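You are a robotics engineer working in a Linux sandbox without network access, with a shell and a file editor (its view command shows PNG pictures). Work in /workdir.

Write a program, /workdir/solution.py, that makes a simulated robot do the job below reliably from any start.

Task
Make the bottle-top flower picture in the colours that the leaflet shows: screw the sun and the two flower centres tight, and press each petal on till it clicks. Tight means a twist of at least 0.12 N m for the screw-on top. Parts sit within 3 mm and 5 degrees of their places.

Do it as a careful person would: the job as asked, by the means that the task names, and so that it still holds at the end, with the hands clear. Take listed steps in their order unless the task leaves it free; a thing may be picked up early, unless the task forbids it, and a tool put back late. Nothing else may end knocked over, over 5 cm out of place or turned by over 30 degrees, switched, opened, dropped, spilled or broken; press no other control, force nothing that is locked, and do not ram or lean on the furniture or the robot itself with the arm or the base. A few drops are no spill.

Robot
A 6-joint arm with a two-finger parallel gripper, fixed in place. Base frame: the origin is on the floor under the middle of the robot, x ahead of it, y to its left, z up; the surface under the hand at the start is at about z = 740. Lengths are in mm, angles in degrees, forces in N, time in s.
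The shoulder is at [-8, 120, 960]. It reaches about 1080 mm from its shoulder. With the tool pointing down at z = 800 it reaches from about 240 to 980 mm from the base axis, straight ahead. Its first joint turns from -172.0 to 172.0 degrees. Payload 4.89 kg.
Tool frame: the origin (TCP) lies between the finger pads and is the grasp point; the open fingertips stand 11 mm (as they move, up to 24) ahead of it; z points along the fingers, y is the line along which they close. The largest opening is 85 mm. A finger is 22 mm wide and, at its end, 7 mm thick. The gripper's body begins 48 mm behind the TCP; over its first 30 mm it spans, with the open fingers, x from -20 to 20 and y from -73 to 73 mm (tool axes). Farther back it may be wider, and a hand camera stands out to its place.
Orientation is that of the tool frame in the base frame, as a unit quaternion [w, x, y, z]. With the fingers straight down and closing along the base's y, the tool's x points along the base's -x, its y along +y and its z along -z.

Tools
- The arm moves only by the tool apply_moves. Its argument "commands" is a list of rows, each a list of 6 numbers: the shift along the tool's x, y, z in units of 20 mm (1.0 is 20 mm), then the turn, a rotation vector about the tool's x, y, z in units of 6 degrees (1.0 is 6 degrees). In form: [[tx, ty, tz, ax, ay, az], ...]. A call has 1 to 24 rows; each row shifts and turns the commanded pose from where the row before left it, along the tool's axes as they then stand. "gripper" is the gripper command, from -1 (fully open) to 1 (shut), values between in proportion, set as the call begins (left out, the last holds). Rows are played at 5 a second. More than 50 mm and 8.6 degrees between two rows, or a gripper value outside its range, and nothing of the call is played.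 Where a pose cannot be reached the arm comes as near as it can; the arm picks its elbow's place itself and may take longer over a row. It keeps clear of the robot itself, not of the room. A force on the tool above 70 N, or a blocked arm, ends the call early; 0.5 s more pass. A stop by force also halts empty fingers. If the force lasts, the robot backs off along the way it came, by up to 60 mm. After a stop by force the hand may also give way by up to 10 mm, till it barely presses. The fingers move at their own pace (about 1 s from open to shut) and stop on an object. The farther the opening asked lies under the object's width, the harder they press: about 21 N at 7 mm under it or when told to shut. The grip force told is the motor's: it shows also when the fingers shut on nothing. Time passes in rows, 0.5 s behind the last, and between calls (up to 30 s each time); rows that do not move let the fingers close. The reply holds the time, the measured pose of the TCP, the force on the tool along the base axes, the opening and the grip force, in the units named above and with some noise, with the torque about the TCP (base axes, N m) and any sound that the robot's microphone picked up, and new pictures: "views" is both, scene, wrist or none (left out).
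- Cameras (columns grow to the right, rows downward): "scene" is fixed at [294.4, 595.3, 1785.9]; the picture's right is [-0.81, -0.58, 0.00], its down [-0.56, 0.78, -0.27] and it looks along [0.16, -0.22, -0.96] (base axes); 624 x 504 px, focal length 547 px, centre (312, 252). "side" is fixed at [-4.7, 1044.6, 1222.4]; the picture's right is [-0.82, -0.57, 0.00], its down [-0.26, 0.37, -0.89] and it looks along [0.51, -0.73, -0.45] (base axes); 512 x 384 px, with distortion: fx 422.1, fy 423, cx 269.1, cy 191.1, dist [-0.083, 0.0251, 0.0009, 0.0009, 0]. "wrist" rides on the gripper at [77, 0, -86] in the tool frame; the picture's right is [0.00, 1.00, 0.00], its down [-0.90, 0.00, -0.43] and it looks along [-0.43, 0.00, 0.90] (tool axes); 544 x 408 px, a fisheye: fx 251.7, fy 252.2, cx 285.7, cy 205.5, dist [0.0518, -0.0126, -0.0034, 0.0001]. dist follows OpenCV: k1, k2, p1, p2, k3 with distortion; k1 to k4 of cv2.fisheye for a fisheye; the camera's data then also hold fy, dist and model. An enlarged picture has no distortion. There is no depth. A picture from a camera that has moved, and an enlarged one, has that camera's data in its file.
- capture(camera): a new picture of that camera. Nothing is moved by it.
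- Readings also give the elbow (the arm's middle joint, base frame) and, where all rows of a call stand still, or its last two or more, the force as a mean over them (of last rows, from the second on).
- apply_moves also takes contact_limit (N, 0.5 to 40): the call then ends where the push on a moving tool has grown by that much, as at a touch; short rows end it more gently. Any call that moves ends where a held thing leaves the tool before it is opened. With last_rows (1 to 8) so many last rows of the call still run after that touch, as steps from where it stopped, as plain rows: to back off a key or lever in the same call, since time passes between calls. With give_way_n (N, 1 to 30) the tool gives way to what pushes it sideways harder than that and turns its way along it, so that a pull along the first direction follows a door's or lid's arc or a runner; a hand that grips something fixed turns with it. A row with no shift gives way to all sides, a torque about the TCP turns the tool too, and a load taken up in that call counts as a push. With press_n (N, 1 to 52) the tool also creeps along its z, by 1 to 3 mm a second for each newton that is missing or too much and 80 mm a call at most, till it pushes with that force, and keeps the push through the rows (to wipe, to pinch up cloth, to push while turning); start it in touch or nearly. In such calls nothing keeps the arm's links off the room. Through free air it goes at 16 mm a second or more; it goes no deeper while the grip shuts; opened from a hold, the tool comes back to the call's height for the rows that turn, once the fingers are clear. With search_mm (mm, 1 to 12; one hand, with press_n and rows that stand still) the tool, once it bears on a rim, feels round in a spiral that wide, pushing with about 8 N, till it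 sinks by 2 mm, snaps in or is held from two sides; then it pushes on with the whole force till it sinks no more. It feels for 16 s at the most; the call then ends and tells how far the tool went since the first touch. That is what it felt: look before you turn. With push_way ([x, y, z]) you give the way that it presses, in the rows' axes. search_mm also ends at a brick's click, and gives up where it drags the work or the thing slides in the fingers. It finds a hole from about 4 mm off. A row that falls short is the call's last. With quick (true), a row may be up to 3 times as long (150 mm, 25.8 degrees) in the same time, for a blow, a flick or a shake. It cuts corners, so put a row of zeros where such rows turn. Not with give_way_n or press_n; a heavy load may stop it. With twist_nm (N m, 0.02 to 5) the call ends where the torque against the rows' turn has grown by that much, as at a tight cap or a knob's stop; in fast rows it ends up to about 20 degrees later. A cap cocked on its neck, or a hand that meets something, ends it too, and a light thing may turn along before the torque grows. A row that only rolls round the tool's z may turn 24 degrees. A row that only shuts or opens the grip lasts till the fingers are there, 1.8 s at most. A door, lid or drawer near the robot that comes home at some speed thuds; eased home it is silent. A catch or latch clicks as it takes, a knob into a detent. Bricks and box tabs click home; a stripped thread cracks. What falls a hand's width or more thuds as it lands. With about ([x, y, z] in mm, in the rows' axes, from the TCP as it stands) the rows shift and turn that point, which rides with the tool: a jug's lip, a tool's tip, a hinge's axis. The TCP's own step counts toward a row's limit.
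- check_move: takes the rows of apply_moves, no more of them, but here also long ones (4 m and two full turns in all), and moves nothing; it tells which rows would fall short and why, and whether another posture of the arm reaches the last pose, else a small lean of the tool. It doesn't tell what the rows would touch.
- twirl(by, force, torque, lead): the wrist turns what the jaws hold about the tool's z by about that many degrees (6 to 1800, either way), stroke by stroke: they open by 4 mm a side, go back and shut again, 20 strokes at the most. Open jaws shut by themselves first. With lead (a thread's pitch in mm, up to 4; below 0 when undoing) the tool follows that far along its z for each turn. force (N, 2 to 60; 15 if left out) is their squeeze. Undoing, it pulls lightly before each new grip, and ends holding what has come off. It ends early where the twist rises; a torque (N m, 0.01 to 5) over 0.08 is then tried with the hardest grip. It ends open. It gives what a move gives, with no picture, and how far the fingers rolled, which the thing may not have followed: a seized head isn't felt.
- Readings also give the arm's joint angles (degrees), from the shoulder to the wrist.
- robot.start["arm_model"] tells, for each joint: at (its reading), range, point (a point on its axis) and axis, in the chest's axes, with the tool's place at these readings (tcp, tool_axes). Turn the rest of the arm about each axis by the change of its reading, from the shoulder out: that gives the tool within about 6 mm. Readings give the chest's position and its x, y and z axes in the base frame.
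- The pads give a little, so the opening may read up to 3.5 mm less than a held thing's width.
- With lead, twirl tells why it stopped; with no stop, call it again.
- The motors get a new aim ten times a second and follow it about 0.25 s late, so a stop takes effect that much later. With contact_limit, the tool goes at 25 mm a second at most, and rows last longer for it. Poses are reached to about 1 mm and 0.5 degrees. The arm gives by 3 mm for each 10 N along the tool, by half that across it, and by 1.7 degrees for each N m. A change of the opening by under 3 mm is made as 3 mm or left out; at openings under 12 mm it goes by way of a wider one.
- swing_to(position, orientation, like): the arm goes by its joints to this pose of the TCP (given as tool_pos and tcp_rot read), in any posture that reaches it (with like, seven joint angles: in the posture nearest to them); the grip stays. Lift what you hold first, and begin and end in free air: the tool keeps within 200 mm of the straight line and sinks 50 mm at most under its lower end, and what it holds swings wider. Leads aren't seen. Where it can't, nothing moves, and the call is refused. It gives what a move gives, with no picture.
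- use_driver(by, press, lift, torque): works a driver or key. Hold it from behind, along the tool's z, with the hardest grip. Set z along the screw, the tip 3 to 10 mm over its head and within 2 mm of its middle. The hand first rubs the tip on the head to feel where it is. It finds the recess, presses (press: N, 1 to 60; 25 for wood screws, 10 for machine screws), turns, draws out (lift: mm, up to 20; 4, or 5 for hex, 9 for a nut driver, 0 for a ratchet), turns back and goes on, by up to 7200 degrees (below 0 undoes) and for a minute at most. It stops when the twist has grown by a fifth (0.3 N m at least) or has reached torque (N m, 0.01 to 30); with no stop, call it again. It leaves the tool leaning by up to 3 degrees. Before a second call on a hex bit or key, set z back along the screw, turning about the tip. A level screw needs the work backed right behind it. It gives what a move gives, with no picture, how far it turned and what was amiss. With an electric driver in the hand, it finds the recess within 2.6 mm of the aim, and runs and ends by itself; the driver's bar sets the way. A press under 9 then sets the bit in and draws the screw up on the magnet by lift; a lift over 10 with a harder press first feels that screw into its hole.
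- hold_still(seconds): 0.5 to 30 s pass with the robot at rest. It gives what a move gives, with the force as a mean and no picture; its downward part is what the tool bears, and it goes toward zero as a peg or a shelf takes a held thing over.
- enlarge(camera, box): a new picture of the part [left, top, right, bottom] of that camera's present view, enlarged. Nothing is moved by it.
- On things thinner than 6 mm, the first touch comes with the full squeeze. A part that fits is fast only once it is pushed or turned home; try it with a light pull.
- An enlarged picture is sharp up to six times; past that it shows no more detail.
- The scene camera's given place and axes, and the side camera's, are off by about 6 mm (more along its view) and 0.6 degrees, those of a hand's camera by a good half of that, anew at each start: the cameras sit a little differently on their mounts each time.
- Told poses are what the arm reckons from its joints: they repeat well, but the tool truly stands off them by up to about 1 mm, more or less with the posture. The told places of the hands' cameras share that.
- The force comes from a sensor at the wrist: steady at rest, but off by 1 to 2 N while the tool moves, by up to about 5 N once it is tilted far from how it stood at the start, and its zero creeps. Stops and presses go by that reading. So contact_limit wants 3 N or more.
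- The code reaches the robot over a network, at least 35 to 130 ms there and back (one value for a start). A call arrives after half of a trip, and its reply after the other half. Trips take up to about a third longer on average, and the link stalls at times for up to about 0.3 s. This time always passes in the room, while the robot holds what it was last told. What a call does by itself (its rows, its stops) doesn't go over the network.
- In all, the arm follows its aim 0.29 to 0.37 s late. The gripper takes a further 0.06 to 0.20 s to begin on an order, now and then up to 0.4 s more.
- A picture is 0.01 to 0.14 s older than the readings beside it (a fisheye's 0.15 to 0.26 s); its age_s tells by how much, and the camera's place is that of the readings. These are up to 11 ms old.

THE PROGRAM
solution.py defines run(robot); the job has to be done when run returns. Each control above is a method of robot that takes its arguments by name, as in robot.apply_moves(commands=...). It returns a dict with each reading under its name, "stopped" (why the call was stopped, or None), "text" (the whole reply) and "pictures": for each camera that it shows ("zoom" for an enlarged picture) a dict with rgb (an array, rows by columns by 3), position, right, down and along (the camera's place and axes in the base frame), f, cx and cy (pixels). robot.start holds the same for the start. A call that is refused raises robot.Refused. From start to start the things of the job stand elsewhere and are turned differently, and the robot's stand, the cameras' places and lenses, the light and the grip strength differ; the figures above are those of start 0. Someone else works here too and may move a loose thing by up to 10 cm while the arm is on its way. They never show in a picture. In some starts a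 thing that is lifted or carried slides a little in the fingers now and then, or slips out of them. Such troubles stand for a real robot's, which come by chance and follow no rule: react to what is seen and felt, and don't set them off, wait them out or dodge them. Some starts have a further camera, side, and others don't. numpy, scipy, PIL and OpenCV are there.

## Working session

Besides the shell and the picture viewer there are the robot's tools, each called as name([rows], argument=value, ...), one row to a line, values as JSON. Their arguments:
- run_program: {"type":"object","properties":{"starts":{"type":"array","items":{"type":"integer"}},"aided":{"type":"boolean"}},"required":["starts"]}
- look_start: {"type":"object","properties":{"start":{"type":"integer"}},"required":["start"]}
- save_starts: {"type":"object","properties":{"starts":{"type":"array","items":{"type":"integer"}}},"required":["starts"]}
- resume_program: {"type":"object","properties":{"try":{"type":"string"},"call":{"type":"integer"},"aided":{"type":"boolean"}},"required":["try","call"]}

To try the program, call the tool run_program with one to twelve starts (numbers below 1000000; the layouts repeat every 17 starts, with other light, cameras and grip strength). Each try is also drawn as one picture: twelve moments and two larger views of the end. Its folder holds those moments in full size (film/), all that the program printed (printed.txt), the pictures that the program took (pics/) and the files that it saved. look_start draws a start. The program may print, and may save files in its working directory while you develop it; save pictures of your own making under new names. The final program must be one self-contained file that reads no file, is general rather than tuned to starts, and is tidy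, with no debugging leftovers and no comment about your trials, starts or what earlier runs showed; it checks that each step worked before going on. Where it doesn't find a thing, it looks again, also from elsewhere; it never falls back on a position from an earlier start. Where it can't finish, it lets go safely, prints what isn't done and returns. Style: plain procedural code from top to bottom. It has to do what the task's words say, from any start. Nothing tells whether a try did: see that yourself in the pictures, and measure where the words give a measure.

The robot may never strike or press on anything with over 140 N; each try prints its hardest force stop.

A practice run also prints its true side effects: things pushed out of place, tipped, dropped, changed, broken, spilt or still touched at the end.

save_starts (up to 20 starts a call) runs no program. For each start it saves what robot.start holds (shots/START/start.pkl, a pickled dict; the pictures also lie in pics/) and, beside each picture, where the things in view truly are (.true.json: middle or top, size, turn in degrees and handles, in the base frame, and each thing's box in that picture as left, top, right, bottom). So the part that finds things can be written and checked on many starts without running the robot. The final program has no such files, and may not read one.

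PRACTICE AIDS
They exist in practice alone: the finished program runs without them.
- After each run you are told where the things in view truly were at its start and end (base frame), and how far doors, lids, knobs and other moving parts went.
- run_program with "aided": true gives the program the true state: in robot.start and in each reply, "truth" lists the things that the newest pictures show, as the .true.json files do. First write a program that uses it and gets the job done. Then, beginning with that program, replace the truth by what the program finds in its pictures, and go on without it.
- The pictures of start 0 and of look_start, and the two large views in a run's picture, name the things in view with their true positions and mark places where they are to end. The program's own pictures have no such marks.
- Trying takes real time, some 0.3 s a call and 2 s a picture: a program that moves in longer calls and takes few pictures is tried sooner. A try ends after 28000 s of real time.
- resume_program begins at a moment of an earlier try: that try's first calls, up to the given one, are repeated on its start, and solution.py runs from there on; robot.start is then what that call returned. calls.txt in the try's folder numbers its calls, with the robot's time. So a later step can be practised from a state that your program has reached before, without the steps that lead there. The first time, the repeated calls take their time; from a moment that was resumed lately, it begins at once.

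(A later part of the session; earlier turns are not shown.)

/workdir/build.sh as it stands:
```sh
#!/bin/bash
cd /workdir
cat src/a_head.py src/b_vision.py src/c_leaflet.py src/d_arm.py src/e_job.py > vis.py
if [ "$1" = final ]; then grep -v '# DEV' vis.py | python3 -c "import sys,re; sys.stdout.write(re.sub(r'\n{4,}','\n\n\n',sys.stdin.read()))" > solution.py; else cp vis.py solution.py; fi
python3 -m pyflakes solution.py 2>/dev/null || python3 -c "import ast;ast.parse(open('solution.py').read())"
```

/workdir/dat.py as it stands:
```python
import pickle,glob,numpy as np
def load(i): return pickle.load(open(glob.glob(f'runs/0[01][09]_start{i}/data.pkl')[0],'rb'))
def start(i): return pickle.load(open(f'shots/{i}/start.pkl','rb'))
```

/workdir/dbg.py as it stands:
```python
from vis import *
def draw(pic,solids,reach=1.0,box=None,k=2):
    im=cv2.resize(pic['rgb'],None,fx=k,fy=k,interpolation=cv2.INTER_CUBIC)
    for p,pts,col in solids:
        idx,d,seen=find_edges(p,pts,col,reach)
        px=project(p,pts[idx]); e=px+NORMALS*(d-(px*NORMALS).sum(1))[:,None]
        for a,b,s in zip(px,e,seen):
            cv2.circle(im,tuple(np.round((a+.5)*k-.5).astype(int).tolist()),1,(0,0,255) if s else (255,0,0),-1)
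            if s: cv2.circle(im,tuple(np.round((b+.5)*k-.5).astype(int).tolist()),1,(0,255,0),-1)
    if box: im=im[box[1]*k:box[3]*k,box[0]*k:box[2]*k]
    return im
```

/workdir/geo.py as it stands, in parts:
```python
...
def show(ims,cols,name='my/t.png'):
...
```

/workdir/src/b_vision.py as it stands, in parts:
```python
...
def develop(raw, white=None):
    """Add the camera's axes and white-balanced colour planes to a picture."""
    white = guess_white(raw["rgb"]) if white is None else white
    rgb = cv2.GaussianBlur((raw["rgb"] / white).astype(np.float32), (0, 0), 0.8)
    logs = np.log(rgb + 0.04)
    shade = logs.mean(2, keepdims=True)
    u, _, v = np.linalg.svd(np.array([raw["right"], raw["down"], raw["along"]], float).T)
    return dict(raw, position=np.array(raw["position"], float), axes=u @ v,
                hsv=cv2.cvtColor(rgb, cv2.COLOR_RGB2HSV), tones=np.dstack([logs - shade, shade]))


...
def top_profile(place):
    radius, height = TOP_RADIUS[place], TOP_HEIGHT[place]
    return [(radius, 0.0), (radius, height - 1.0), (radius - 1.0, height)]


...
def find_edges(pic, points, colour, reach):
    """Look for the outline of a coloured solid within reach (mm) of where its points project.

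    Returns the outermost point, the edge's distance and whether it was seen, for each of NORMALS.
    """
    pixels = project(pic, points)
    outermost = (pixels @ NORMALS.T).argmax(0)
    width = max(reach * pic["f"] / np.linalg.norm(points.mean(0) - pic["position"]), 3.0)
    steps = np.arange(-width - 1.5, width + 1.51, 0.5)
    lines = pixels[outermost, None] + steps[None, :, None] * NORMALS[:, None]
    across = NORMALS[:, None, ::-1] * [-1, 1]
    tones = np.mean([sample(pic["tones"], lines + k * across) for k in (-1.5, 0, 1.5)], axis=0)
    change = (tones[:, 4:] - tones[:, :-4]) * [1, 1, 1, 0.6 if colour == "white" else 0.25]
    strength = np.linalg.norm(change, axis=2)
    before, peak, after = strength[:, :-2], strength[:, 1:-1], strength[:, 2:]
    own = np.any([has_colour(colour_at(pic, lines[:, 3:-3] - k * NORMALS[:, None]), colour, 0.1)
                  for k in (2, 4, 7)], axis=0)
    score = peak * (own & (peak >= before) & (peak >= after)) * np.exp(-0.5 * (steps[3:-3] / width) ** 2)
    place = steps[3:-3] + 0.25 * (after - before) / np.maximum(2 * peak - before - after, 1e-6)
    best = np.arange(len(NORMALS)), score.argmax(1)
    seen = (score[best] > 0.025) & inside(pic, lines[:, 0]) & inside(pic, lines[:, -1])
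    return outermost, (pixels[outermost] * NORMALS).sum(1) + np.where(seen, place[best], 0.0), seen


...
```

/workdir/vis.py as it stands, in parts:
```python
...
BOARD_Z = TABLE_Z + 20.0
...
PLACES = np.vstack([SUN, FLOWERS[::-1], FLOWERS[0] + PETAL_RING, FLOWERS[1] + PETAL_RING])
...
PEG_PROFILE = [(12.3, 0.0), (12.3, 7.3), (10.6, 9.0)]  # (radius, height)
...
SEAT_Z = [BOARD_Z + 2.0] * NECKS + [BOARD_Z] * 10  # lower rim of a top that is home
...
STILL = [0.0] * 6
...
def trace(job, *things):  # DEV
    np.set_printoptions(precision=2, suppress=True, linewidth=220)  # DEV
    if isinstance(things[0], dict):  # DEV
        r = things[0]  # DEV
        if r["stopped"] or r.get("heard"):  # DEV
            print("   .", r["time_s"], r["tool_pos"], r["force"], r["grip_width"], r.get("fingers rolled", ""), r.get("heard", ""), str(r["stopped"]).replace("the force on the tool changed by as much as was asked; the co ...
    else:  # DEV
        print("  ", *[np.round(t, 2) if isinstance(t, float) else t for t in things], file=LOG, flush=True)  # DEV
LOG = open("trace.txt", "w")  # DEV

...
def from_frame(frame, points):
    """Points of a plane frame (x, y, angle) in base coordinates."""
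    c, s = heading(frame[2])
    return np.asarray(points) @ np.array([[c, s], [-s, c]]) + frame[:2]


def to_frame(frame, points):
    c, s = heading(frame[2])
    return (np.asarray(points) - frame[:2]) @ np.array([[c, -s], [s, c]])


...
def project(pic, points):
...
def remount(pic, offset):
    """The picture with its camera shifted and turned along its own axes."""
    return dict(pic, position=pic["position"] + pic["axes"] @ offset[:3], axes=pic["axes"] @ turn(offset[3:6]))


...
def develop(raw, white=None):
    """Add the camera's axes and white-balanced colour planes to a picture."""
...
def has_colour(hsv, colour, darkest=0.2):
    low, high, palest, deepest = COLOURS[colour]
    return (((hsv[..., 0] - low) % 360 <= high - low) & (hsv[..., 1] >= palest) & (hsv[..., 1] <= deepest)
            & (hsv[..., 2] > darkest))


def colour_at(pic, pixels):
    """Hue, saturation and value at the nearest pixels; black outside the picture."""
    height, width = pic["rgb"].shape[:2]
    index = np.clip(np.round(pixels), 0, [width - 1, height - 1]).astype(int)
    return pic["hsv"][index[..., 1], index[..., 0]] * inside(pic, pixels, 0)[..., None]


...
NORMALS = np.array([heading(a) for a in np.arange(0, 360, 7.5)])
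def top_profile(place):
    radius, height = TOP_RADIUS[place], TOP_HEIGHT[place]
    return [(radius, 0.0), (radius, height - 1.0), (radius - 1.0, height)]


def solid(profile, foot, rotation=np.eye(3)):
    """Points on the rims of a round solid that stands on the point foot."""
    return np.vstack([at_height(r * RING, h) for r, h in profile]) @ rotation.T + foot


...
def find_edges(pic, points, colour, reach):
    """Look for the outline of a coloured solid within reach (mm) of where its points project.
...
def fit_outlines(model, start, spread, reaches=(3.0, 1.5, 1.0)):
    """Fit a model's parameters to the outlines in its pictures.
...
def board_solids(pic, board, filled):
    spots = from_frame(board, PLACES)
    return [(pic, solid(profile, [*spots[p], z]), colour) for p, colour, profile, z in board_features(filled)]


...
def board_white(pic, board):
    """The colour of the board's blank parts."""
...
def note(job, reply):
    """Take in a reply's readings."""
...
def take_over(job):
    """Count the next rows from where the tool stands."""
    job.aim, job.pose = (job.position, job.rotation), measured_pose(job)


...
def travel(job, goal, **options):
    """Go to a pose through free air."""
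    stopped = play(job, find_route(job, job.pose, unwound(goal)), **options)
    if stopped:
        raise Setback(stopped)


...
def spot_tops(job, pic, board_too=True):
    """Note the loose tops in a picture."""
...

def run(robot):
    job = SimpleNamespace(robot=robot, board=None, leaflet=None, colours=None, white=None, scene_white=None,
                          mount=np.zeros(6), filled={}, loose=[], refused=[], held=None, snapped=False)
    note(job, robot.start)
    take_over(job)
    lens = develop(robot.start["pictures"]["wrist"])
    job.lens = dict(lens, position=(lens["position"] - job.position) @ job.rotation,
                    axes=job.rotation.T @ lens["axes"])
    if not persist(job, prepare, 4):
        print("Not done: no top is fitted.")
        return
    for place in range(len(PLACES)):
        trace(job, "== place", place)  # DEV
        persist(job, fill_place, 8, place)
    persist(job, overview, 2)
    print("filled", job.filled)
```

run_program(starts=[1])

```text
start 1: the program ran to its end; ended at 620 s after 308 calls; force stops 0; side effects: none; picture: runs/013_start1/film.png
truly, at the start (base frame, mm): screw-on top middle [638.0, 517.0, 747.0], turned -101.0 degrees; screw-on top middle [503.0, 93.0, 747.0], turned -1.0 degrees; screw-on top middle [848.0, 52.0, 747.0], turned 93.0 degrees; press-on top middle [540.0, 188.0, 746.0], turned 87.0 degrees; press-on top middle [633.0, -79.0, 746.0], turned -165.0 degrees; press-on top middle [749.0, 509.0, 746.0], turned 72.0 degrees; press-on top middle [714.0, 572.0, 746.0], turned -118.0 degrees; press-on top middle [792.0, -42.0, 746.0], turned -120.0 degrees; press-on top middle [484.0, 442.0, 746.0], turned -161.0 degrees; press-on top middle [476.0, -54.0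, 746.0], turned -140.0 degrees; press-on top middle [907.0, -43.0, 746.0], turned 34.0 degrees; press-on top middle [521.0, 322.0, 746.0], turned 115.0 degrees; press-on top middle [807.0, 462.0, 746.0], turned -60.0 degrees; picture board middle [698.0, 250.0, 757.0], turned -90.0 degrees
truly, at the end (base frame, mm): screw-on top middle [717.0, 347.0, 770.0], turned 4.0 degrees; screw-on top middle [685.0, 212.0, 770.0], turned -156.0 degrees; screw-on top middle [765.0, 124.0, 770.0], turned -74.0 degrees; press-on top middle [683.0, 323.0, 766.0], turned 86.0 degrees; press-on top middle [730.0, 307.0, 766.0], turned -177.0 degrees; press-on top middle [759.0, 347.0, 766.0], turned 75.0 degrees; press-on top middle [684.0, 372.0, 766.0], turned -142.0 degrees; press-on top middle [731.0, 387.0, 766.0], turned -75.0 degrees; press-on top middle [651.0, 237.0, 766.0], turned 169.0 degrees; press-on top middle [698.0, 172.0, 766.0], turned -149.0 degrees; press-on top middle [651.0, 188.0, 766.0], turned 48.0 degrees; press-on top middle [727.0, 212.0, 766.0], turned 124.0 degrees; press-on top middle [698.0, 252.0, 766.0], turned -51.0 degrees; flower picture leaflet middle [971.0, 309.0, 873.0], turned -92.0 degrees; picture board middle [697.0, 252.0, 757.0], turned -90.0 degrees
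The leaflet shows: orange, white, yellow, purple, pink, purple, purple, pink, red, blue, red, red, blue
Setback: the top didn't go onto its neck
Setback: the top is out of reach
Setback: the purple top has been moved
Setback: the top is out of reach
filled {0: 'orange', 1: 'white', 2: 'yellow', 3: 'purple', 4: 'pink', 5: 'purple', 6: 'purple', 7: 'pink', 8: 'red', 9: 'blue', 10: 'red', 11: 'red', 12: 'blue'}
```

```bash
cd /workdir && cut -c1-170 runs/013_start1/trace.txt | head -120
```

```text
   calibrate [697.06 249.42   0.04  -1.19   1.52  -1.35  -0.13  -0.05  -0.3 ] [10  5  5  5]
   leaflet [874.51 310.55  -1.16]
   == place 0
   top orange [846.55  53.03] [-0.63 -0.09] [1.]
   grip [846.55  53.03 771.    -6.     0.  ] 0 [24.]
   top orange [846.77  52.4 ] [ 0.22 -0.63] [1.]
   hold [-0.22 -0.42 30.8 ] [-0.29  0.05] [0.6]
   board [ 0.01  0.26 -0.02] [0.  0.  0.  0.  0.7 0.7 1.  1.  1.  1. ]
   . 40.8 [765.7, 122.5, 803.7] [-0.9, -0.1, -0.1] 37.6   stopped in row 5: touch
   rim 772.9 [-0.06 -0.12]
   SETBACK the top didn't go onto its neck [765.7  122.5  803.7   -3.21  -0.11]
   . 47.6 [697.6, 10.7, 770.8] [0.5, -0.2, 0.4] 37.6   stopped in row 15: touch
   top orange [697.53  11.17] [-0.56  0.18] [1.]
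   grip [697.53  11.17 771.   -12.     0.  ] 0 [38.51]
   top orange [697.83  11.09] [ 0.3  -0.08] [1.]
   hold [ 0.32  0.02 30.9 ] [0.24 0.03] [0.69]
   board [-0.1  -0.04  0.03] [0.  0.  0.  0.  0.7 0.6 1.  1.  1.  1. ]
   . 67.6 [765.7, 122.7, 797.2] [-0.2, -0.2, 1.1] 37.9   stopped in row 6: touch
   rim 766.3 [-0.5   0.08]
   . 127.5 [766.5, 122.3, 792.8] [0.1, -0.8, -0.2] 55.6 530.0  the twist at the wrist rose to the torque asked for
   . 133.0 [766.5, 122.7, 800.9] [0.4, -1.0, 1.7] 0.0   stopped in row 5: touch
   face 776.9
   == place 1
   SETBACK the top is out of reach [766.42 122.71 840.9   -6.88  -0.11]
   top white [501.77  93.04] [-0.51  0.09] [1.]
   grip [501.77  93.04 771.    -6.     0.  ] 0 [45.]
   top white [502.29  93.15] [0.51 0.11] [1.]
   hold [ 0.06  0.68 30.9 ] [0.06 0.27] [0.69]
   board [-0.85  0.61 -0.57] [0.4 0.8 0.  0.  0.5 1.  1.  1.  1.  1.  1. ]
   . 153.1 [683.9, 211.5, 797.3] [-0.4, 0.2, 1.2] 29.5   stopped in row 6: touch
   rim 766.4 [0.18 0.04]
   . 202.8 [684.4, 212.1, 793.7] [-0.7, 0.1, -0.7] 44.4 526.0  the twist at the wrist rose to the torque asked for
   . 208.1 [684.6, 212.2, 800.9] [0.1, -0.1, 1.7] 0.0   stopped in row 5: touch
   face 776.9
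   == place 2
   top yellow [636.68 517.6 ] [-0.54 -0.29] [1.]
   grip [636.68 517.6  771.    30.     0.  ] 0 [45.]
   top yellow [636.9  517.74] [0.22 0.13] [1.]
   hold [-0.41 -0.73 31.4 ] [0.23 0.21] [0.65]
   board [-0.16  1.2  -0.02] [0.  0.  1.  1.  1.  1.  1.  0.  0.6 0.  0.  0. ]
   . 227.6 [716.8, 347.1, 798.2] [0.3, 0.6, -4.3] 29.5   stopped in row 6: touch
   rim 766.8 [-0.18 -0.44]
   . 278.2 [717.2, 347.2, 795.0] [-0.6, -0.3, -0.5] 44.9 587.0  the twist at the wrist rose to the torque asked for
   . 283.6 [717.4, 347.1, 800.9] [-0.4, -0.1, 1.1] 0.0   stopped in row 5: touch
   face 776.9
   == place 3
   top purple [539.23 188.85] [-0.26 -0.28] [1.]
   grip [539.23 188.85 767.     6.     0.  ] 0 [20.]
   top purple [539.23 188.85] [0. 0.] [0.]
   SETBACK the purple top has been moved [539.23 188.85 791.     6.     0.  ]
   top purple [748.12 509.72] [-0.19 -0.34] [1.]
   grip [748.12 509.72 767.    27.     0.  ] 0 [41.]
   top purple [747.89 509.41] [-0.23 -0.31] [1.]
   hold [ 0.52  0.72 27.3 ] [0.14 0.02] [0.71]
   board [ 0.16 -0.22  0.23] [0.  0.  0.6 1.  1.  1.  1.  1.  0.  0.5 0.  0.  0. ]
   . 311.9 [758.4, 347.4, 788.5] [-0.5, -0.2, 1.7] 29.5   stopped in row 7: touch
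   rim 761.2 [-0.34  0.09]
   . 317.6 [758.8, 347.5, 797.4] [-0.7, 0.2, 2.2] 0.0   stopped in row 6: touch
   face 773.4
   . 321.1 [758.9, 347.2, 795.6] [-6.1, -2.4, 22.6] 0.0  snap None
   == place 4
   top pink [790.59 -41.11] [-0.24  0.24] [1.]
   grip [790.59 -41.11 767.   -12.     0.  ] 0 [41.]
   top pink [790.52 -41.31] [-0.06 -0.2 ] [1.]
   hold [-0.14 -0.1  26.9 ] [-0.62  0.04] [0.77]
   board [-0.02 -0.39  0.15] [0.  0.  0.5 0.8 0.9 1.  1.  1.  0.  0.5 0.  0.  0. ]
   . 343.6 [729.5, 386.5, 788.5] [-0.1, 0.7, 0.9] 29.5   stopped in row 7: touch
   rim 761.6 [ 0.5  -0.08]
   . 349.5 [729.7, 386.9, 797.3] [-0.1, 0.6, 1.6] 0.0   stopped in row 6: touch
   face 773.3
   . 352.9 [729.3, 386.4, 795.7] [-7.7, -3.1, 23.1] 0.0  snap None
   == place 5
   top purple [713.61 572.31] [-0.12 -0.4 ] [1.]
   grip [713.61 572.31 767.    27.     0.  ] 2 [41.]
   top purple [713.28 572.51] [-0.33  0.2 ] [1.]
   hold [-0.33 -0.22 27.6 ] [-0.09  0.  ] [0.73]
   board [-0.44  0.41 -0.15] [0.  0.  0.5 0.6 0.9 1.  1.  1.  0.  0.5 0.  0.  0. ]
   . 374.0 [682.6, 372.2, 788.7] [0.3, -0.4, 1.6] 30.0   stopped in row 7: touch
   rim 761.1 [ 0.33 -0.04]
   . 380.1 [682.8, 372.4, 797.4] [0.0, 0.1, 1.7] 0.0   stopped in row 6: touch
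   face 773.4
   . 385.3 [682.7, 372.2, 795.6] [-8.4, -3.5, 31.8] 0.0  snap None
   == place 6
   top purple [492.71 221.68] [-0.2  -0.32] [1.]
   grip [492.71 221.68 767.     9.     0.  ] 6 [41.]
   top purple [492.57 221.75] [-0.15  0.07] [1.]
   hold [-0.26 -0.04 26.7 ] [-0.1  -0.13] [0.71]
   board [ 0.44 -0.   -0.07] [0.  0.  0.5 0.6 0.8 0.5 1.  1.  0.  0.5 0.  0.  0. ]
   . 407.5 [681.8, 322.9, 788.4] [0.0, 0.2, 2.0] 29.5   stopped in row 7: touch
   rim 761.7 [-0.57 -0.15]
   . 413.4 [682.5, 322.7, 797.3] [-0.5, 0.4, 1.4] 0.0   stopped in row 6: touch
   face 773.3
   . 416.8 [682.0, 322.4, 795.6] [-8.2, -2.7, 22.9] 0.0  snap None
   == place 7
   top pink [631.99 -78.65] [-0.22  0.31] [1.]
   grip [631.99 -78.65 767.   -21.     0.  ] 0 [41.]
   top pink [631.88 -78.78] [-0.11 -0.13] [1.]
   hold [-1.   -0.01 26.79] [-1.47 -0.04] [0.96]
   board [-0.4   0.12  0.06] [0.  0.  0.5 0.6 0.8 0.6 0.5 1.  1.  1.  0.  0.  0. ]
   . 439.7 [728.4, 308.4, 788.3] [0.0, 0.2, 1.6] 29.5   stopped in row 7: touch
   rim 761.5 [0.58 0.04]
   . 445.9 [728.7, 307.8, 797.4] [-0.6, 0.8, 1.2] 0.0   stopped in row 6: touch
   face 773.4
   . 451.1 [728.6, 307.9, 795.6] [-9.6, -2.4, 31.4] 0.0  snap None
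   == place 8
   top red [519.44 322.42] [-0.34 -0.33] [1.]
   grip [519.44 322.42 767.    21.     0.  ] 0 [36.64]
   top red [519.38 322.36] [-0.07 -0.06] [1.]
   hold [ 0.15 -0.02 26.1 ] [0.42 0.19] [0.69]
   board [ 0.16  0.15 -0.1 ] [0.2 0.7 0.5 0.2 0.  0.  0.5 0.7 1.  1.  1.  1.  1. ]
   . 472.4 [726.3, 212.3, 787.6] [-0.8, -0.3, 1.2] 30.0   stopped in row 7: touch
   rim 761.5 [ 0.28 -0.44]
   . 478.5 [725.8, 212.7, 797.1] [0.2, 0.0, 2.1] 0.0   stopped in row 6: touch
   face 773.1
   . 483.7 [725.6, 212.6, 795.6] [-8.7, -1.6, 31.7] 0.0  snap None
   == place 9
   top blue [806.22 462.14] [-0.19 -0.32] [1.]
   grip [806.22 462.14 767.    24.     0.  ] 3 [20.]
   top blue [806.38 462.19] [0.17 0.05] [1.]
   hold [-0.2   0.39 27.3 ] [-0.08  0.1 ] [0.67]
```

View /workdir/runs/013_start1/film.png

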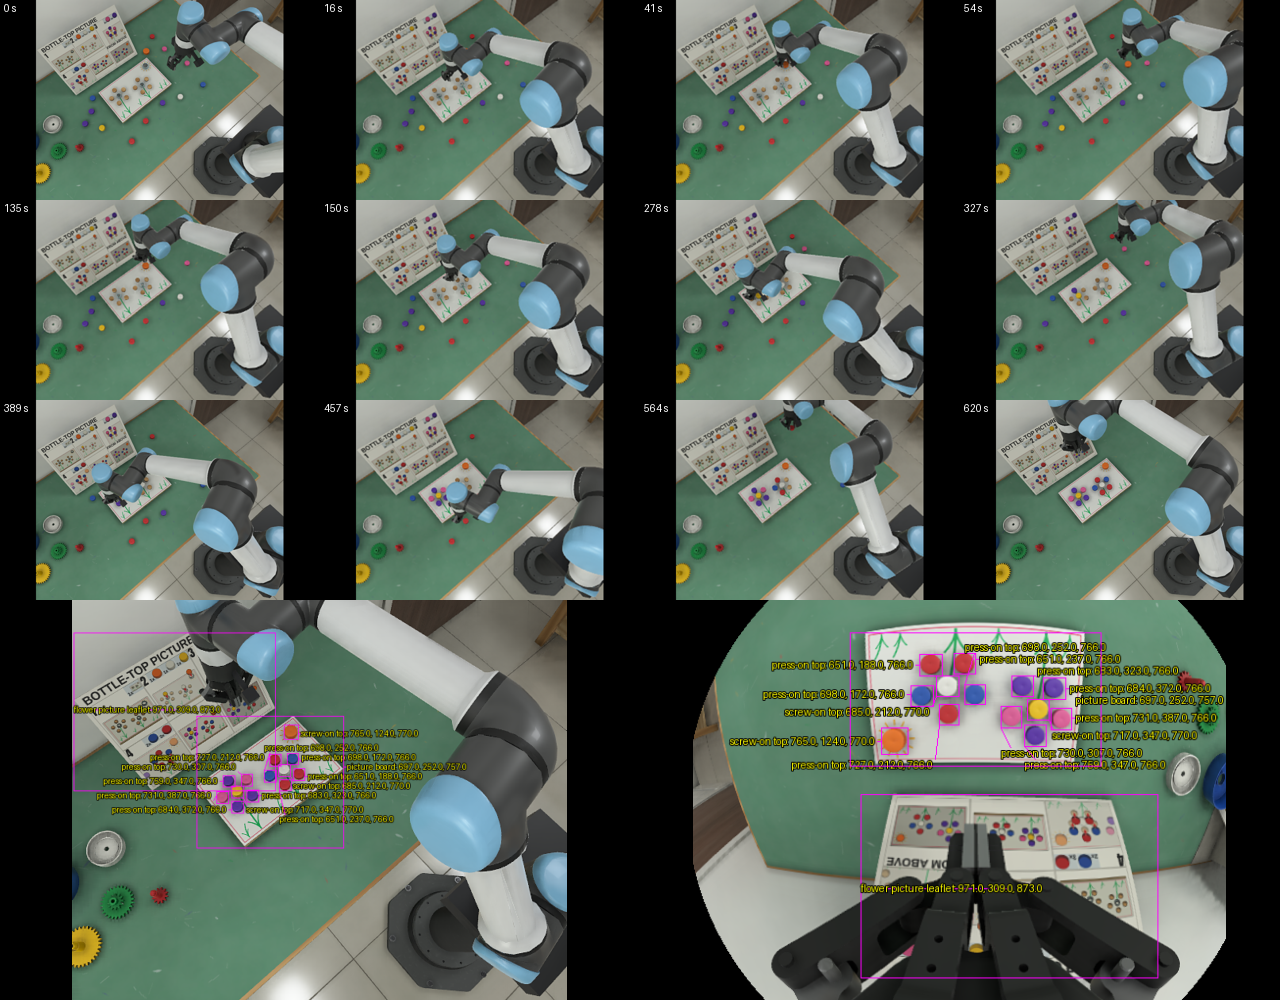

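```bash
cd /workdir && cat runs/013_start1/pics/016_wrist.json | tr -d ' \n' | cut -c1-600; echo; cat > off.py <<'E'
import json,glob,os,re,builtins
_open=builtins.open
src=open('/workdir/vis.py').read().replace('LOG = open("trace.txt", "w")','import sys; LOG = sys.stdout')
exec(compile(src,'vis.py','exec'))
from geo import show
np.set_printoptions(precision=2,suppress=True,linewidth=200)
def raw(f):
    j=json.load(open(f[:-4]+'.json')); j=j.get('camera',j) if isinstance(j.get('camera'),dict) else j
    if j.get('dist') is not None: j['dist']=np.array(j['dist'],float)
    return dict(j,rgb=cv2.imread(f)[...,::-1].copy())
def pics(run,kind='*'): return sorted(glob.glob(f'/workdir/runs/{run}/pics/*_{kind}.png'))
def setup(run):
    t=open(f'/workdir/runs/{run}/trace.txt').read()
    x=np.array(re.search(r'calibrate \[(.*?)\]',t).group(1).split(),float)
    p=develop(raw(pics(run,'zoom')[0])); white=board_white(p,x[:3])
    m=re.search(r'leaflet \[(.*?)\]',t)
    job=SimpleNamespace(board=x[:3],mount=x[3:],white=white,filled={},leaflet=np.array(m.group(1).split(),float) if m else None,loose=[],refused=[],pose=np.zeros(5))
    job.get=lambda f: remount(develop(raw(f),white),x[3:])
    return job
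E
python3 - <<'E'
from off import *
job=setup('013_start1'); w=pics('013_start1','wrist'); print([os.path.basename(f) for f in w])
p=job.get(w[3]); spot_tops(job,p)
for c,f in job.loose: print(c,f,to_frame(job.leaflet,f[:2]))
E
```

```text
{"position":[689.4,250.1,1146.3],"right":[0.004,1.0,0.001],"down":[0.902,-0.0039,0.4318],"along":[0.4318,-0.0008,-0.902],"f":251.7,"cx":285.7,"cy":205.5,"fy":252.2,"dist":[0.0518,-0.0126,-0.0034,0.0001],"model":"fisheye","age_s":0.189}

['000_wrist.png', '002_wrist.png', '004_wrist.png', '016_wrist.png', '065_wrist.png', '182_wrist.png', '316_wrist.png', '340_wrist.png']
orange [847.62  51.36 740.  ] [ -21.63 -259.68]
yellow [637.74 518.37 740.  ] [-240.92  202.98]
pink [790.5  -41.81 740.  ] [ -76.86 -353.99]
pink [632.81 -78.18 740.  ] [-233.78 -393.55]
purple [747.39 509.55 740.  ] [-131.12  196.39]
purple [712.13 572.95 740.  ] [-167.65  259.06]
blue [806.01 462.37 740.  ] [-71.56 150.4 ]
red [625.37 679.83 740.  ] [-256.56  364.16]
red [906.76 -42.61 740.  ] [  39.39 -352.44]
```

```bash
cd /workdir && python3 - <<'E'
from off import *
job=setup('013_start1'); w=pics('013_start1','wrist'); ims=[]
for k in (4,6):
    job.loose=[]; p=job.get(w[k]); spot_tops(job,p); im=p['rgb'].copy()
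    for c,f in job.loose:
        u=project(p,f).astype(int); cv2.circle(im,tuple(u.tolist()),9,(255,0,255),1); cv2.putText(im,c[:3],tuple((u+8).tolist()),0,.4,(255,255,0))
        if np.linalg.norm(f[:2]-p['position'][:2])>330 or c=='white': print(k,c,f)
    ims.append(im)
show(ims,2)
E
grep -n -B1 -A3 "SETBACK the top is out" runs/013_start1/trace.txt | tail -5 | cut -c1-150
```

```text
6 white [768.91 383.51 760.  ]
151-   == place 12
152:   SETBACK the top is out of reach [649.18 189.   836.1    2.86   0.11]
153-   top blue [474.6  -53.52] [-0.18  0.33] [1.]
154-   grip [474.6  -53.52 767.   -24.     0.  ] 0 [41.]
155-   top blue [474.62 -53.31] [0.02 0.21] [1.]
```

View /workdir/my/t.png

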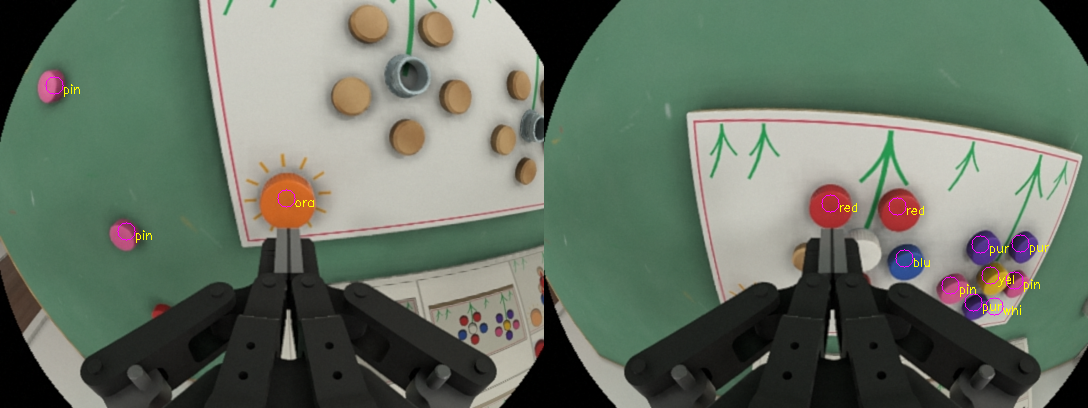

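```bash
cd /workdir && tail -4 runs/013_start1/calls.txt | cut -c1-150; python3 - <<'E'
s=open('vis.py').read()
s=s[:s.index('def run(robot):')]+'''
def run(robot):
    job = SimpleNamespace(robot=robot, board=np.array([696.8,250.8,-0.3]), leaflet=np.array([874.5,310.5,-1.2]), white=None, mount=np.zeros(6), held=None, snapped=False)
    note(job, robot.start); take_over(job)
    for xy,z,yaw in (((50,-85),870,0),((60,-110),840,-50),((0,-110),850,-90),((60,-30),860,70),((40,20),910,0),((20,60),910,80),((0,0),910,-80)):
        travel(job,[*from_frame(job.board,xy),z,yaw,0],gripper=-1); robot.apply_moves(commands=[STILL]*2)
        robot.enlarge(camera="wrist",box=[150,20,420,290])
'''
open('solution.py','w').write(s)
E
```

```text
305 616.6 s apply_moves
306 617.9 s apply_moves
307 620.3 s apply_moves
308 620.3 s capture
```

resume_program(try="013_start1", call=307)

```text
start 1: the program ran to its end; ended at 652 s after 21 calls; force stops 0; side effects: none; picture: runs/014_start1/film.png
truly, at the start (base frame, mm): screw-on top middle [638.0, 517.0, 747.0], turned -101.0 degrees; screw-on top middle [503.0, 93.0, 747.0], turned -1.0 degrees; screw-on top middle [848.0, 52.0, 747.0], turned 93.0 degrees; press-on top middle [540.0, 188.0, 746.0], turned 87.0 degrees; press-on top middle [633.0, -79.0, 746.0], turned -165.0 degrees; press-on top middle [749.0, 509.0, 746.0], turned 72.0 degrees; press-on top middle [714.0, 572.0, 746.0], turned -118.0 degrees; press-on top middle [792.0, -42.0, 746.0], turned -120.0 degrees; press-on top middle [484.0, 442.0, 746.0], turned -161.0 degrees; press-on top middle [476.0, -54.0, 746.0], turned -140.0 degrees; press-on top middle [907.0, -43.0, 746.0], turned 34.0 degrees; press-on top middle [521.0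, 322.0, 746.0], turned 115.0 degrees; press-on top middle [807.0, 462.0, 746.0], turned -60.0 degrees; picture board middle [698.0, 250.0, 757.0], turned -90.0 degrees
truly, at the end (base frame, mm): screw-on top middle [717.0, 347.0, 770.0], turned 4.0 degrees; screw-on top middle [685.0, 212.0, 770.0], turned -156.0 degrees; screw-on top middle [765.0, 124.0, 770.0], turned -74.0 degrees; press-on top middle [683.0, 323.0, 766.0], turned 86.0 degrees; press-on top middle [730.0, 307.0, 766.0], turned -177.0 degrees; press-on top middle [759.0, 347.0, 766.0], turned 75.0 degrees; press-on top middle [684.0, 372.0, 766.0], turned -142.0 degrees; press-on top middle [731.0, 387.0, 766.0], turned -75.0 degrees; press-on top middle [651.0, 237.0, 766.0], turned 169.0 degrees; press-on top middle [698.0, 172.0, 766.0], turned -149.0 degrees; press-on top middle [651.0, 188.0, 766.0], turned 48.0 degrees; press-on top middle [727.0, 212.0, 766.0], turned 124.0 degrees; press-on top middle [698.0, 252.0, 766.0], turned -51.0 degrees; picture board middle [697.0, 252.0, 757.0], turned -90.0 degrees; flower picture leaflet middle [971.0, 309.0, 873.0], turned -92.0 degrees; spindle gear middle [628.0, 660.0, 769.0], turned -90.0 degrees
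```

```bash
cd /workdir && ./build.sh && python3 - <<'E'
from off import *
import off
job=setup('013_start1')
cols='orange, white, yellow, purple, pink, purple, purple, pink, red, blue, red, red, blue'.split(', ')
fs=[f for f in pics('014_start1','zoom')][-7:]
P=[job.get(f) for f in fs]; print([os.path.basename(f) for f in fs])
b=np.array([696.8,250.8,-0.3]); filled=dict(enumerate(cols))
for p in P:
    f={k:v for k,v in filled.items() if k>=2}
    x,q=fit_outlines(lambda x:board_solids(p,x,f),b,np.array([10,10,2.]),(3,1.5,1))
    o=[]
    for k in (0,1,2):
        y,s=fit_outlines(lambda y:[(p,solid(top_profile(k),[*y,SEAT_Z[k]]),cols[k])],from_frame(x,PLACES[k]),10.,(3,1.5,1))
        o.append(to_frame(x,y)-PLACES[k] if s[0]>.7 else None)
    print(x,(q>.7).sum(),o)
# kit from bare pegs over all layouts
from dat import *
cal=pickle.load(open('my/cal.pkl','rb')); E=[]
for i in range(17):
    D=load(i); white,x=cal[i]; p=remount(develop(D['cal0']['pics']['zoom'],white),x[3:])
    x,q=fit_outlines(lambda x:board_solids(p,x,{}),x[:3],np.array([10,10,2.]),(2,1))
    E.append([to_frame(x,fit_outlines(lambda y:[(p,solid(PEG_PROFILE,[*y,BOARD_Z]),'wood')],from_frame(x,PLACES[k]),10.,(2,1))[0])-PLACES[k] for k in range(3,13)])
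print(np.mean(E,0).T, np.std(E,0).max())
E
```

```text
['344_zoom.png', '347_zoom.png', '350_zoom.png', '353_zoom.png', '356_zoom.png', '359_zoom.png', '362_zoom.png']
[696.47 251.99   0.05] 0 [None, array([-0.64, -0.48]), None]
[695.8  252.03  -0.23] 0 [None, array([ 0.41, -0.44]), None]
[696.03 251.43  -0.3 ] 1 [None, array([0.22, 0.32]), None]
[696.47 252.26   0.07] 2 [None, array([-0.22, -0.54]), None]
[696.65 251.86  -0.2 ] 1 [None, array([-0.74,  0.11]), None]
[696.51 252.01  -0.07] 3 [None, array([-0.36,  0.05]), None]
[696.1  251.16  -0.01] 1 [None, array([-0.19,  0.82]), None]
[[ 0.27  0.26  0.11  0.09  0.26  0.28  0.16  0.01 -0.07  0.09]
 [ 0.26  0.19  0.16  0.27  0.16 -0.05  0.   -0.07 -0.02 -0.12]] 0.29626299071049456
```

```bash
cd /workdir && sed -i 's/^from vis import \*/from off import */' dbg.py && python3 - <<'E'
from dbg import *
job=setup('013_start1')
cols='orange, white, yellow, purple, pink, purple, purple, pink, red, blue, red, red, blue'.split(', ')
fs=[f for f in pics('014_start1','zoom')][-7:]
p=job.get(fs[0]); f=dict(enumerate(cols))
x,q=fit_outlines(lambda x:board_solids(p,x,f),[696.5,252,0],np.array([10,10,2.]),(3,1.5,1)); print(q)
show([draw(p,board_solids(p,x,f),box=(130,130,530,450),k=3)],1)
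E
```

```text
[0.48 0.81 0.   0.   0.   0.   0.   0.27 0.67 0.5  0.56 0.38 0.54]
```

View /workdir/my/t.png

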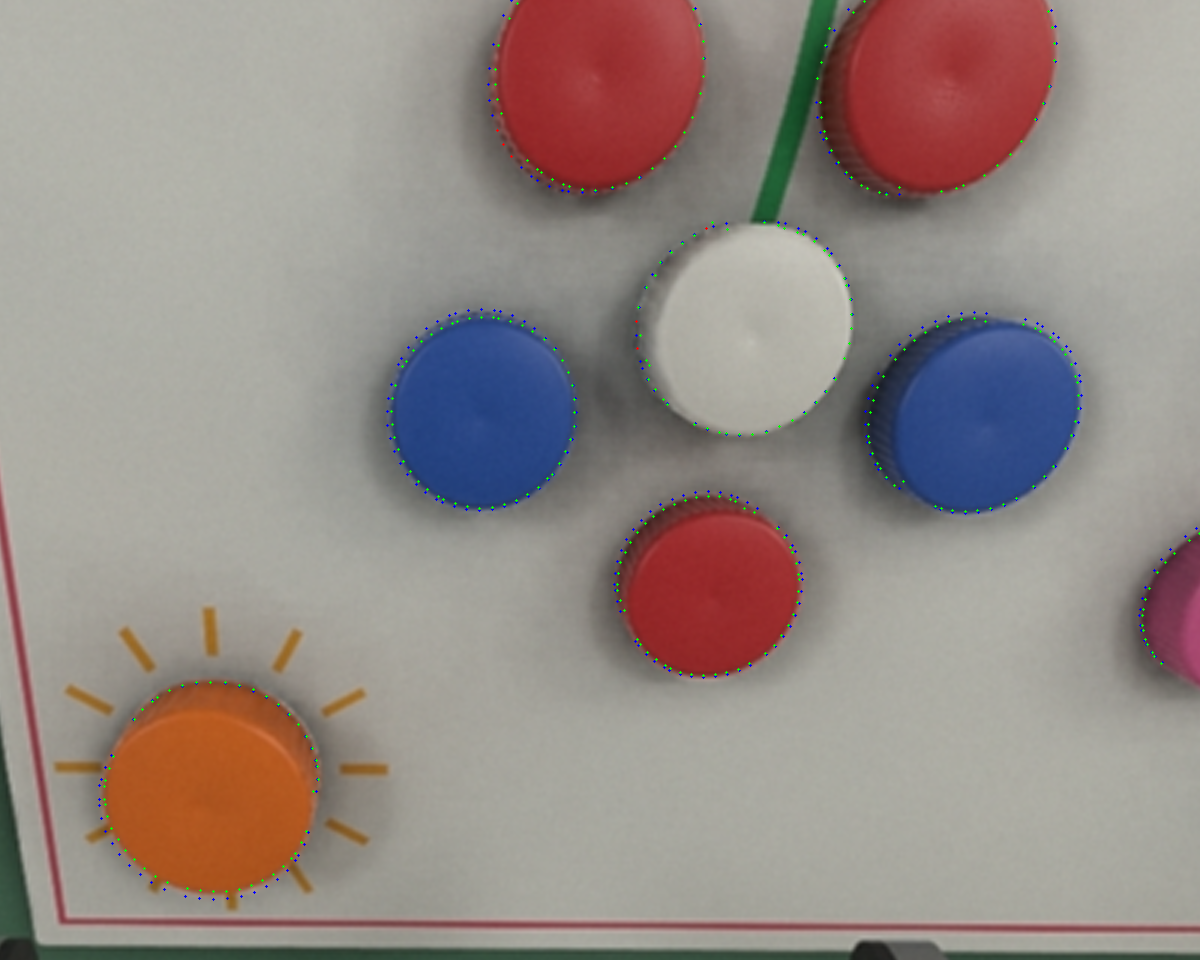

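```bash
cd /workdir && cat > t8.py <<'E'
from off import *
import off
from dat import *
job=setup('013_start1')
cols='orange, white, yellow, purple, pink, purple, purple, pink, red, blue, red, red, blue'.split(', ')
fs=[f for f in pics('014_start1','zoom')][-7:]
cal=pickle.load(open('my/cal.pkl','rb'))
def retone(p,white,mode,w):
    rgb=cv2.GaussianBlur((p['rgb']/white).astype(np.float32),(0,0),.8)
    l={'log':np.log(rgb+.04),'log3':np.log(rgb+.3)*1.5,'lin':rgb*1.5,'sq':rgb**2*1.5}[mode]; s=l.mean(2,keepdims=True)
    return dict(p,tones=np.dstack([l-s,s*w]))
def stats(sol):
    o=[]
    for p,pts,c in sol:
        i,d,s=find_edges(p,pts,c,1.0)
        m=((project(p,pts[i])*NORMALS).sum(1)-d)*np.linalg.norm(pts[0]-p['position'])/p['f']
        if s.mean()>.6: o.append((np.median(m[s]),np.mean(s&(abs(m)<.7)),np.std(m[s])))
    return np.mean(o,0) if o else None
P=[job.get(f) for f in fs]; f=dict(enumerate(cols)); Q=[]
for i in (2,14,15,0):
    D=load(i); white,x=cal[i]; Q.append((remount(develop(D['hover1']['pics']['zoom'],white),x[3:]),white,x))
for mode in ('log','log3','lin','sq'):
  for w in (1,3):
    S=[];X=[]
    for p in P[:4]:
        p=retone(p,job.white,mode,w); x,q=fit_outlines(lambda x:board_solids(p,x,f),[696.5,252,0],np.array([10,10,2.]),(3,1.5,1)); S+=board_solids(p,x,f); X.append(x)
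    T=[]
    for p,white,x in Q:
        p=retone(p,white,mode,w); x,q=fit_outlines(lambda x:board_solids(p,x,{}),x[:3],np.array([10,10,2.]),(3,1.5,1)); T+=board_solids(p,x,{})
    print(mode,w,'tops',stats([s for s in S if s[2]!='white']),'pegs',stats(T),np.std(X,0))
E
python3 t8.py
```

```text
log 1 tops [0.55 0.55 0.48] pegs [0.03 0.99 0.11] [0.34 0.3  0.07]
log 3 tops [0.51 0.6  0.45] pegs [-0.02  0.99  0.1 ] [0.31 0.27 0.1 ]
log3 1 tops [0.52 0.59 0.45] pegs [0.   0.99 0.1 ] [0.31 0.27 0.07]
log3 3 tops [0.45 0.64 0.42] pegs [-0.05  0.99  0.11] [0.32 0.23 0.08]
lin 1 tops [0.41 0.65 0.4 ] pegs [-0.06  0.99  0.13] [0.29 0.18 0.06]
lin 3 tops [0.35 0.74 0.37] pegs [-0.09  0.98  0.14] [0.29 0.17 0.07]
sq 1 tops [0.19 0.79 0.34] pegs [-0.18  0.97  0.18] [0.14 0.08 0.06]
sq 3 tops [0.23 0.84 0.31] pegs [-0.16  0.98  0.17] [0.18 0.1  0.06]
```

```bash
cd /workdir && cat > t9.py <<'E'
exec(open('t8.py').read().split("for mode in")[0])
z=pics('013_start1','zoom')
t=open('runs/013_start1/trace.txt').read()
tops=[(c,np.array(v.split(),float)) for c,v,q in re.findall(r'top (\w+) \[(.*?)\] \[.*?\] \[(.*?)\]',t) if float(q)>.5]
Z=[job.get(f) for f in z[5:]]
loose=[]
for p in Z:
    for c,xy in tops[::-1]:
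        u=project(p,[*xy,746])
        if np.abs(u-272).max()<60 and has_colour(colour_at(p,u),c) and abs(p['position'][2]-877)<3 and c not in('orange','white','yellow'): loose.append((p,c,xy)); break
print(len(loose))
for mode,w in (('log',1),('log3',3),('lin',3)):
    PP=[retone(p,job.white,mode,w) for p in P[:5]]
    prof=lambda x:[(x[0],0),(x[1],x[2]),(x[3],x[4])]
    def model(x): return [(p,solid(prof(x),[*from_frame(x[5+3*i:8+3*i],PLACES[k]),760]),cols[k]) for i,p in enumerate(PP) for k in range(3,13)]
    x,q=fit_outlines(model,[15,15,11,14,12]+[696.5,252,0]*len(PP),np.array([1,1,1,1,.01]+[5,5,1]*len(PP)),(2,1,1)); print(mode,x[:5],np.mean(q[q>.3]))
    LL=[(retone(p,job.white,mode,w),c,xy) for p,c,xy in loose]
    def model(x): return [(p,solid(prof(x),[*x[5+2*i:7+2*i],740]),c) for i,(p,c,xy) in enumerate(LL)]
    x,q=fit_outlines(model,np.r_[[15,15,11,14,12],np.ravel([l[2] for l in LL])],np.array([1,1,1,1,.01]+[5,5]*len(LL)),(2,1,1)); print('  loose',x[:5],np.mean(q),stats(model(x)))
E
python3 t9.py
```

```text
10
log [14.51 14.56 10.65 13.83 12.  ] 0.9010416666666667
  loose [15.02 14.72 10.47 13.81 12.  ] 0.9979166666666666 [0.   1.   0.05]
log3 [14.67 14.61 10.72 13.95 12.  ] 0.9140625
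  loose [14.99 14.82 10.36 13.87 12.  ] 1.0 [0.01 1.   0.05]
lin [14.73 14.66 10.83 14.11 12.  ] 0.916015625
  loose [15.   14.83 10.38 13.86 12.  ] 1.0 [0.01 1.   0.04]
```

```bash
cd /workdir && python3 - <<'E'
s=open('src/b_vision.py').read()
s=s.replace("logs = np.log(rgb + 0.04)","logs = 1.5 * np.log(rgb + 0.35)")
s=s.replace('[1, 1, 1, 0.6 if colour == "white" else 0.25]','[1, 1, 1, 0.8 if colour == "white" else 0.6]')
s=s.replace("[(radius, 0.0), (radius, height - 1.0), (radius - 1.0, height)]","[(radius - 0.1, 0.0), (radius - 0.3, height - 1.6), (radius - 1.2, height)]")
open('src/b_vision.py','w').write(s)
E
./build.sh; python3 - <<'E'
from off import *
job=setup('013_start1')
cols='orange, white, yellow, purple, pink, purple, purple, pink, red, blue, red, red, blue'.split(', ')
fs=[f for f in pics('014_start1','zoom')][-7:]
P=[job.get(f) for f in fs]
b=np.array([696.8,250.8,-0.3]); filled=dict(enumerate(cols))
for p in P:
    f={k:v for k,v in filled.items() if k>=1}
    x,q=fit_outlines(lambda x:board_solids(p,x,f),b,np.array([10,10,2.]),(3,1.5,1))
    o=[]
    for k in (0,1,2,8,3):
        y,s=fit_outlines(lambda y:[(p,solid(top_profile(k),[*y,SEAT_Z[k]]),cols[k])],from_frame(x,PLACES[k]),10.,(3,1.5,1))
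        o.append(to_frame(x,y)-PLACES[k] if s[0]>.7 else None)
    print(x,(q>.7).sum(),*o)
E
```

```text
[696.17 251.89  -0.22] 6 [-0.77  0.07] [-0.02  0.03] None [ 0.09 -0.04] None
[695.93 251.86  -0.19] 4 [-0.77 -0.01] [-0.03  0.02] None [ 0.1  -0.01] None
[696.19 251.87  -0.21] 6 [-0.84  0.06] [0.02 0.07] None [ 0.08 -0.05] None
[696.16 252.07  -0.22] 6 [-0.77 -0.13] [-0.2   0.16] None [ 0.07 -0.1 ] None
[696.17 251.72  -0.21] 12 [-0.74  0.05] [-0.01 -0.12] [0.04 0.15] [ 0.1  -0.09] [0.15 0.06]
[696.06 251.83  -0.19] 12 None [-0.13 -0.09] [0.01 0.41] [ 0.05 -0.09] [0.11 0.16]
[696.01 251.57  -0.2 ] 12 [-0.99 -0.13] None [-0.11  0.03] [-0.01 -0.14] [-0.01 -0.03]
```

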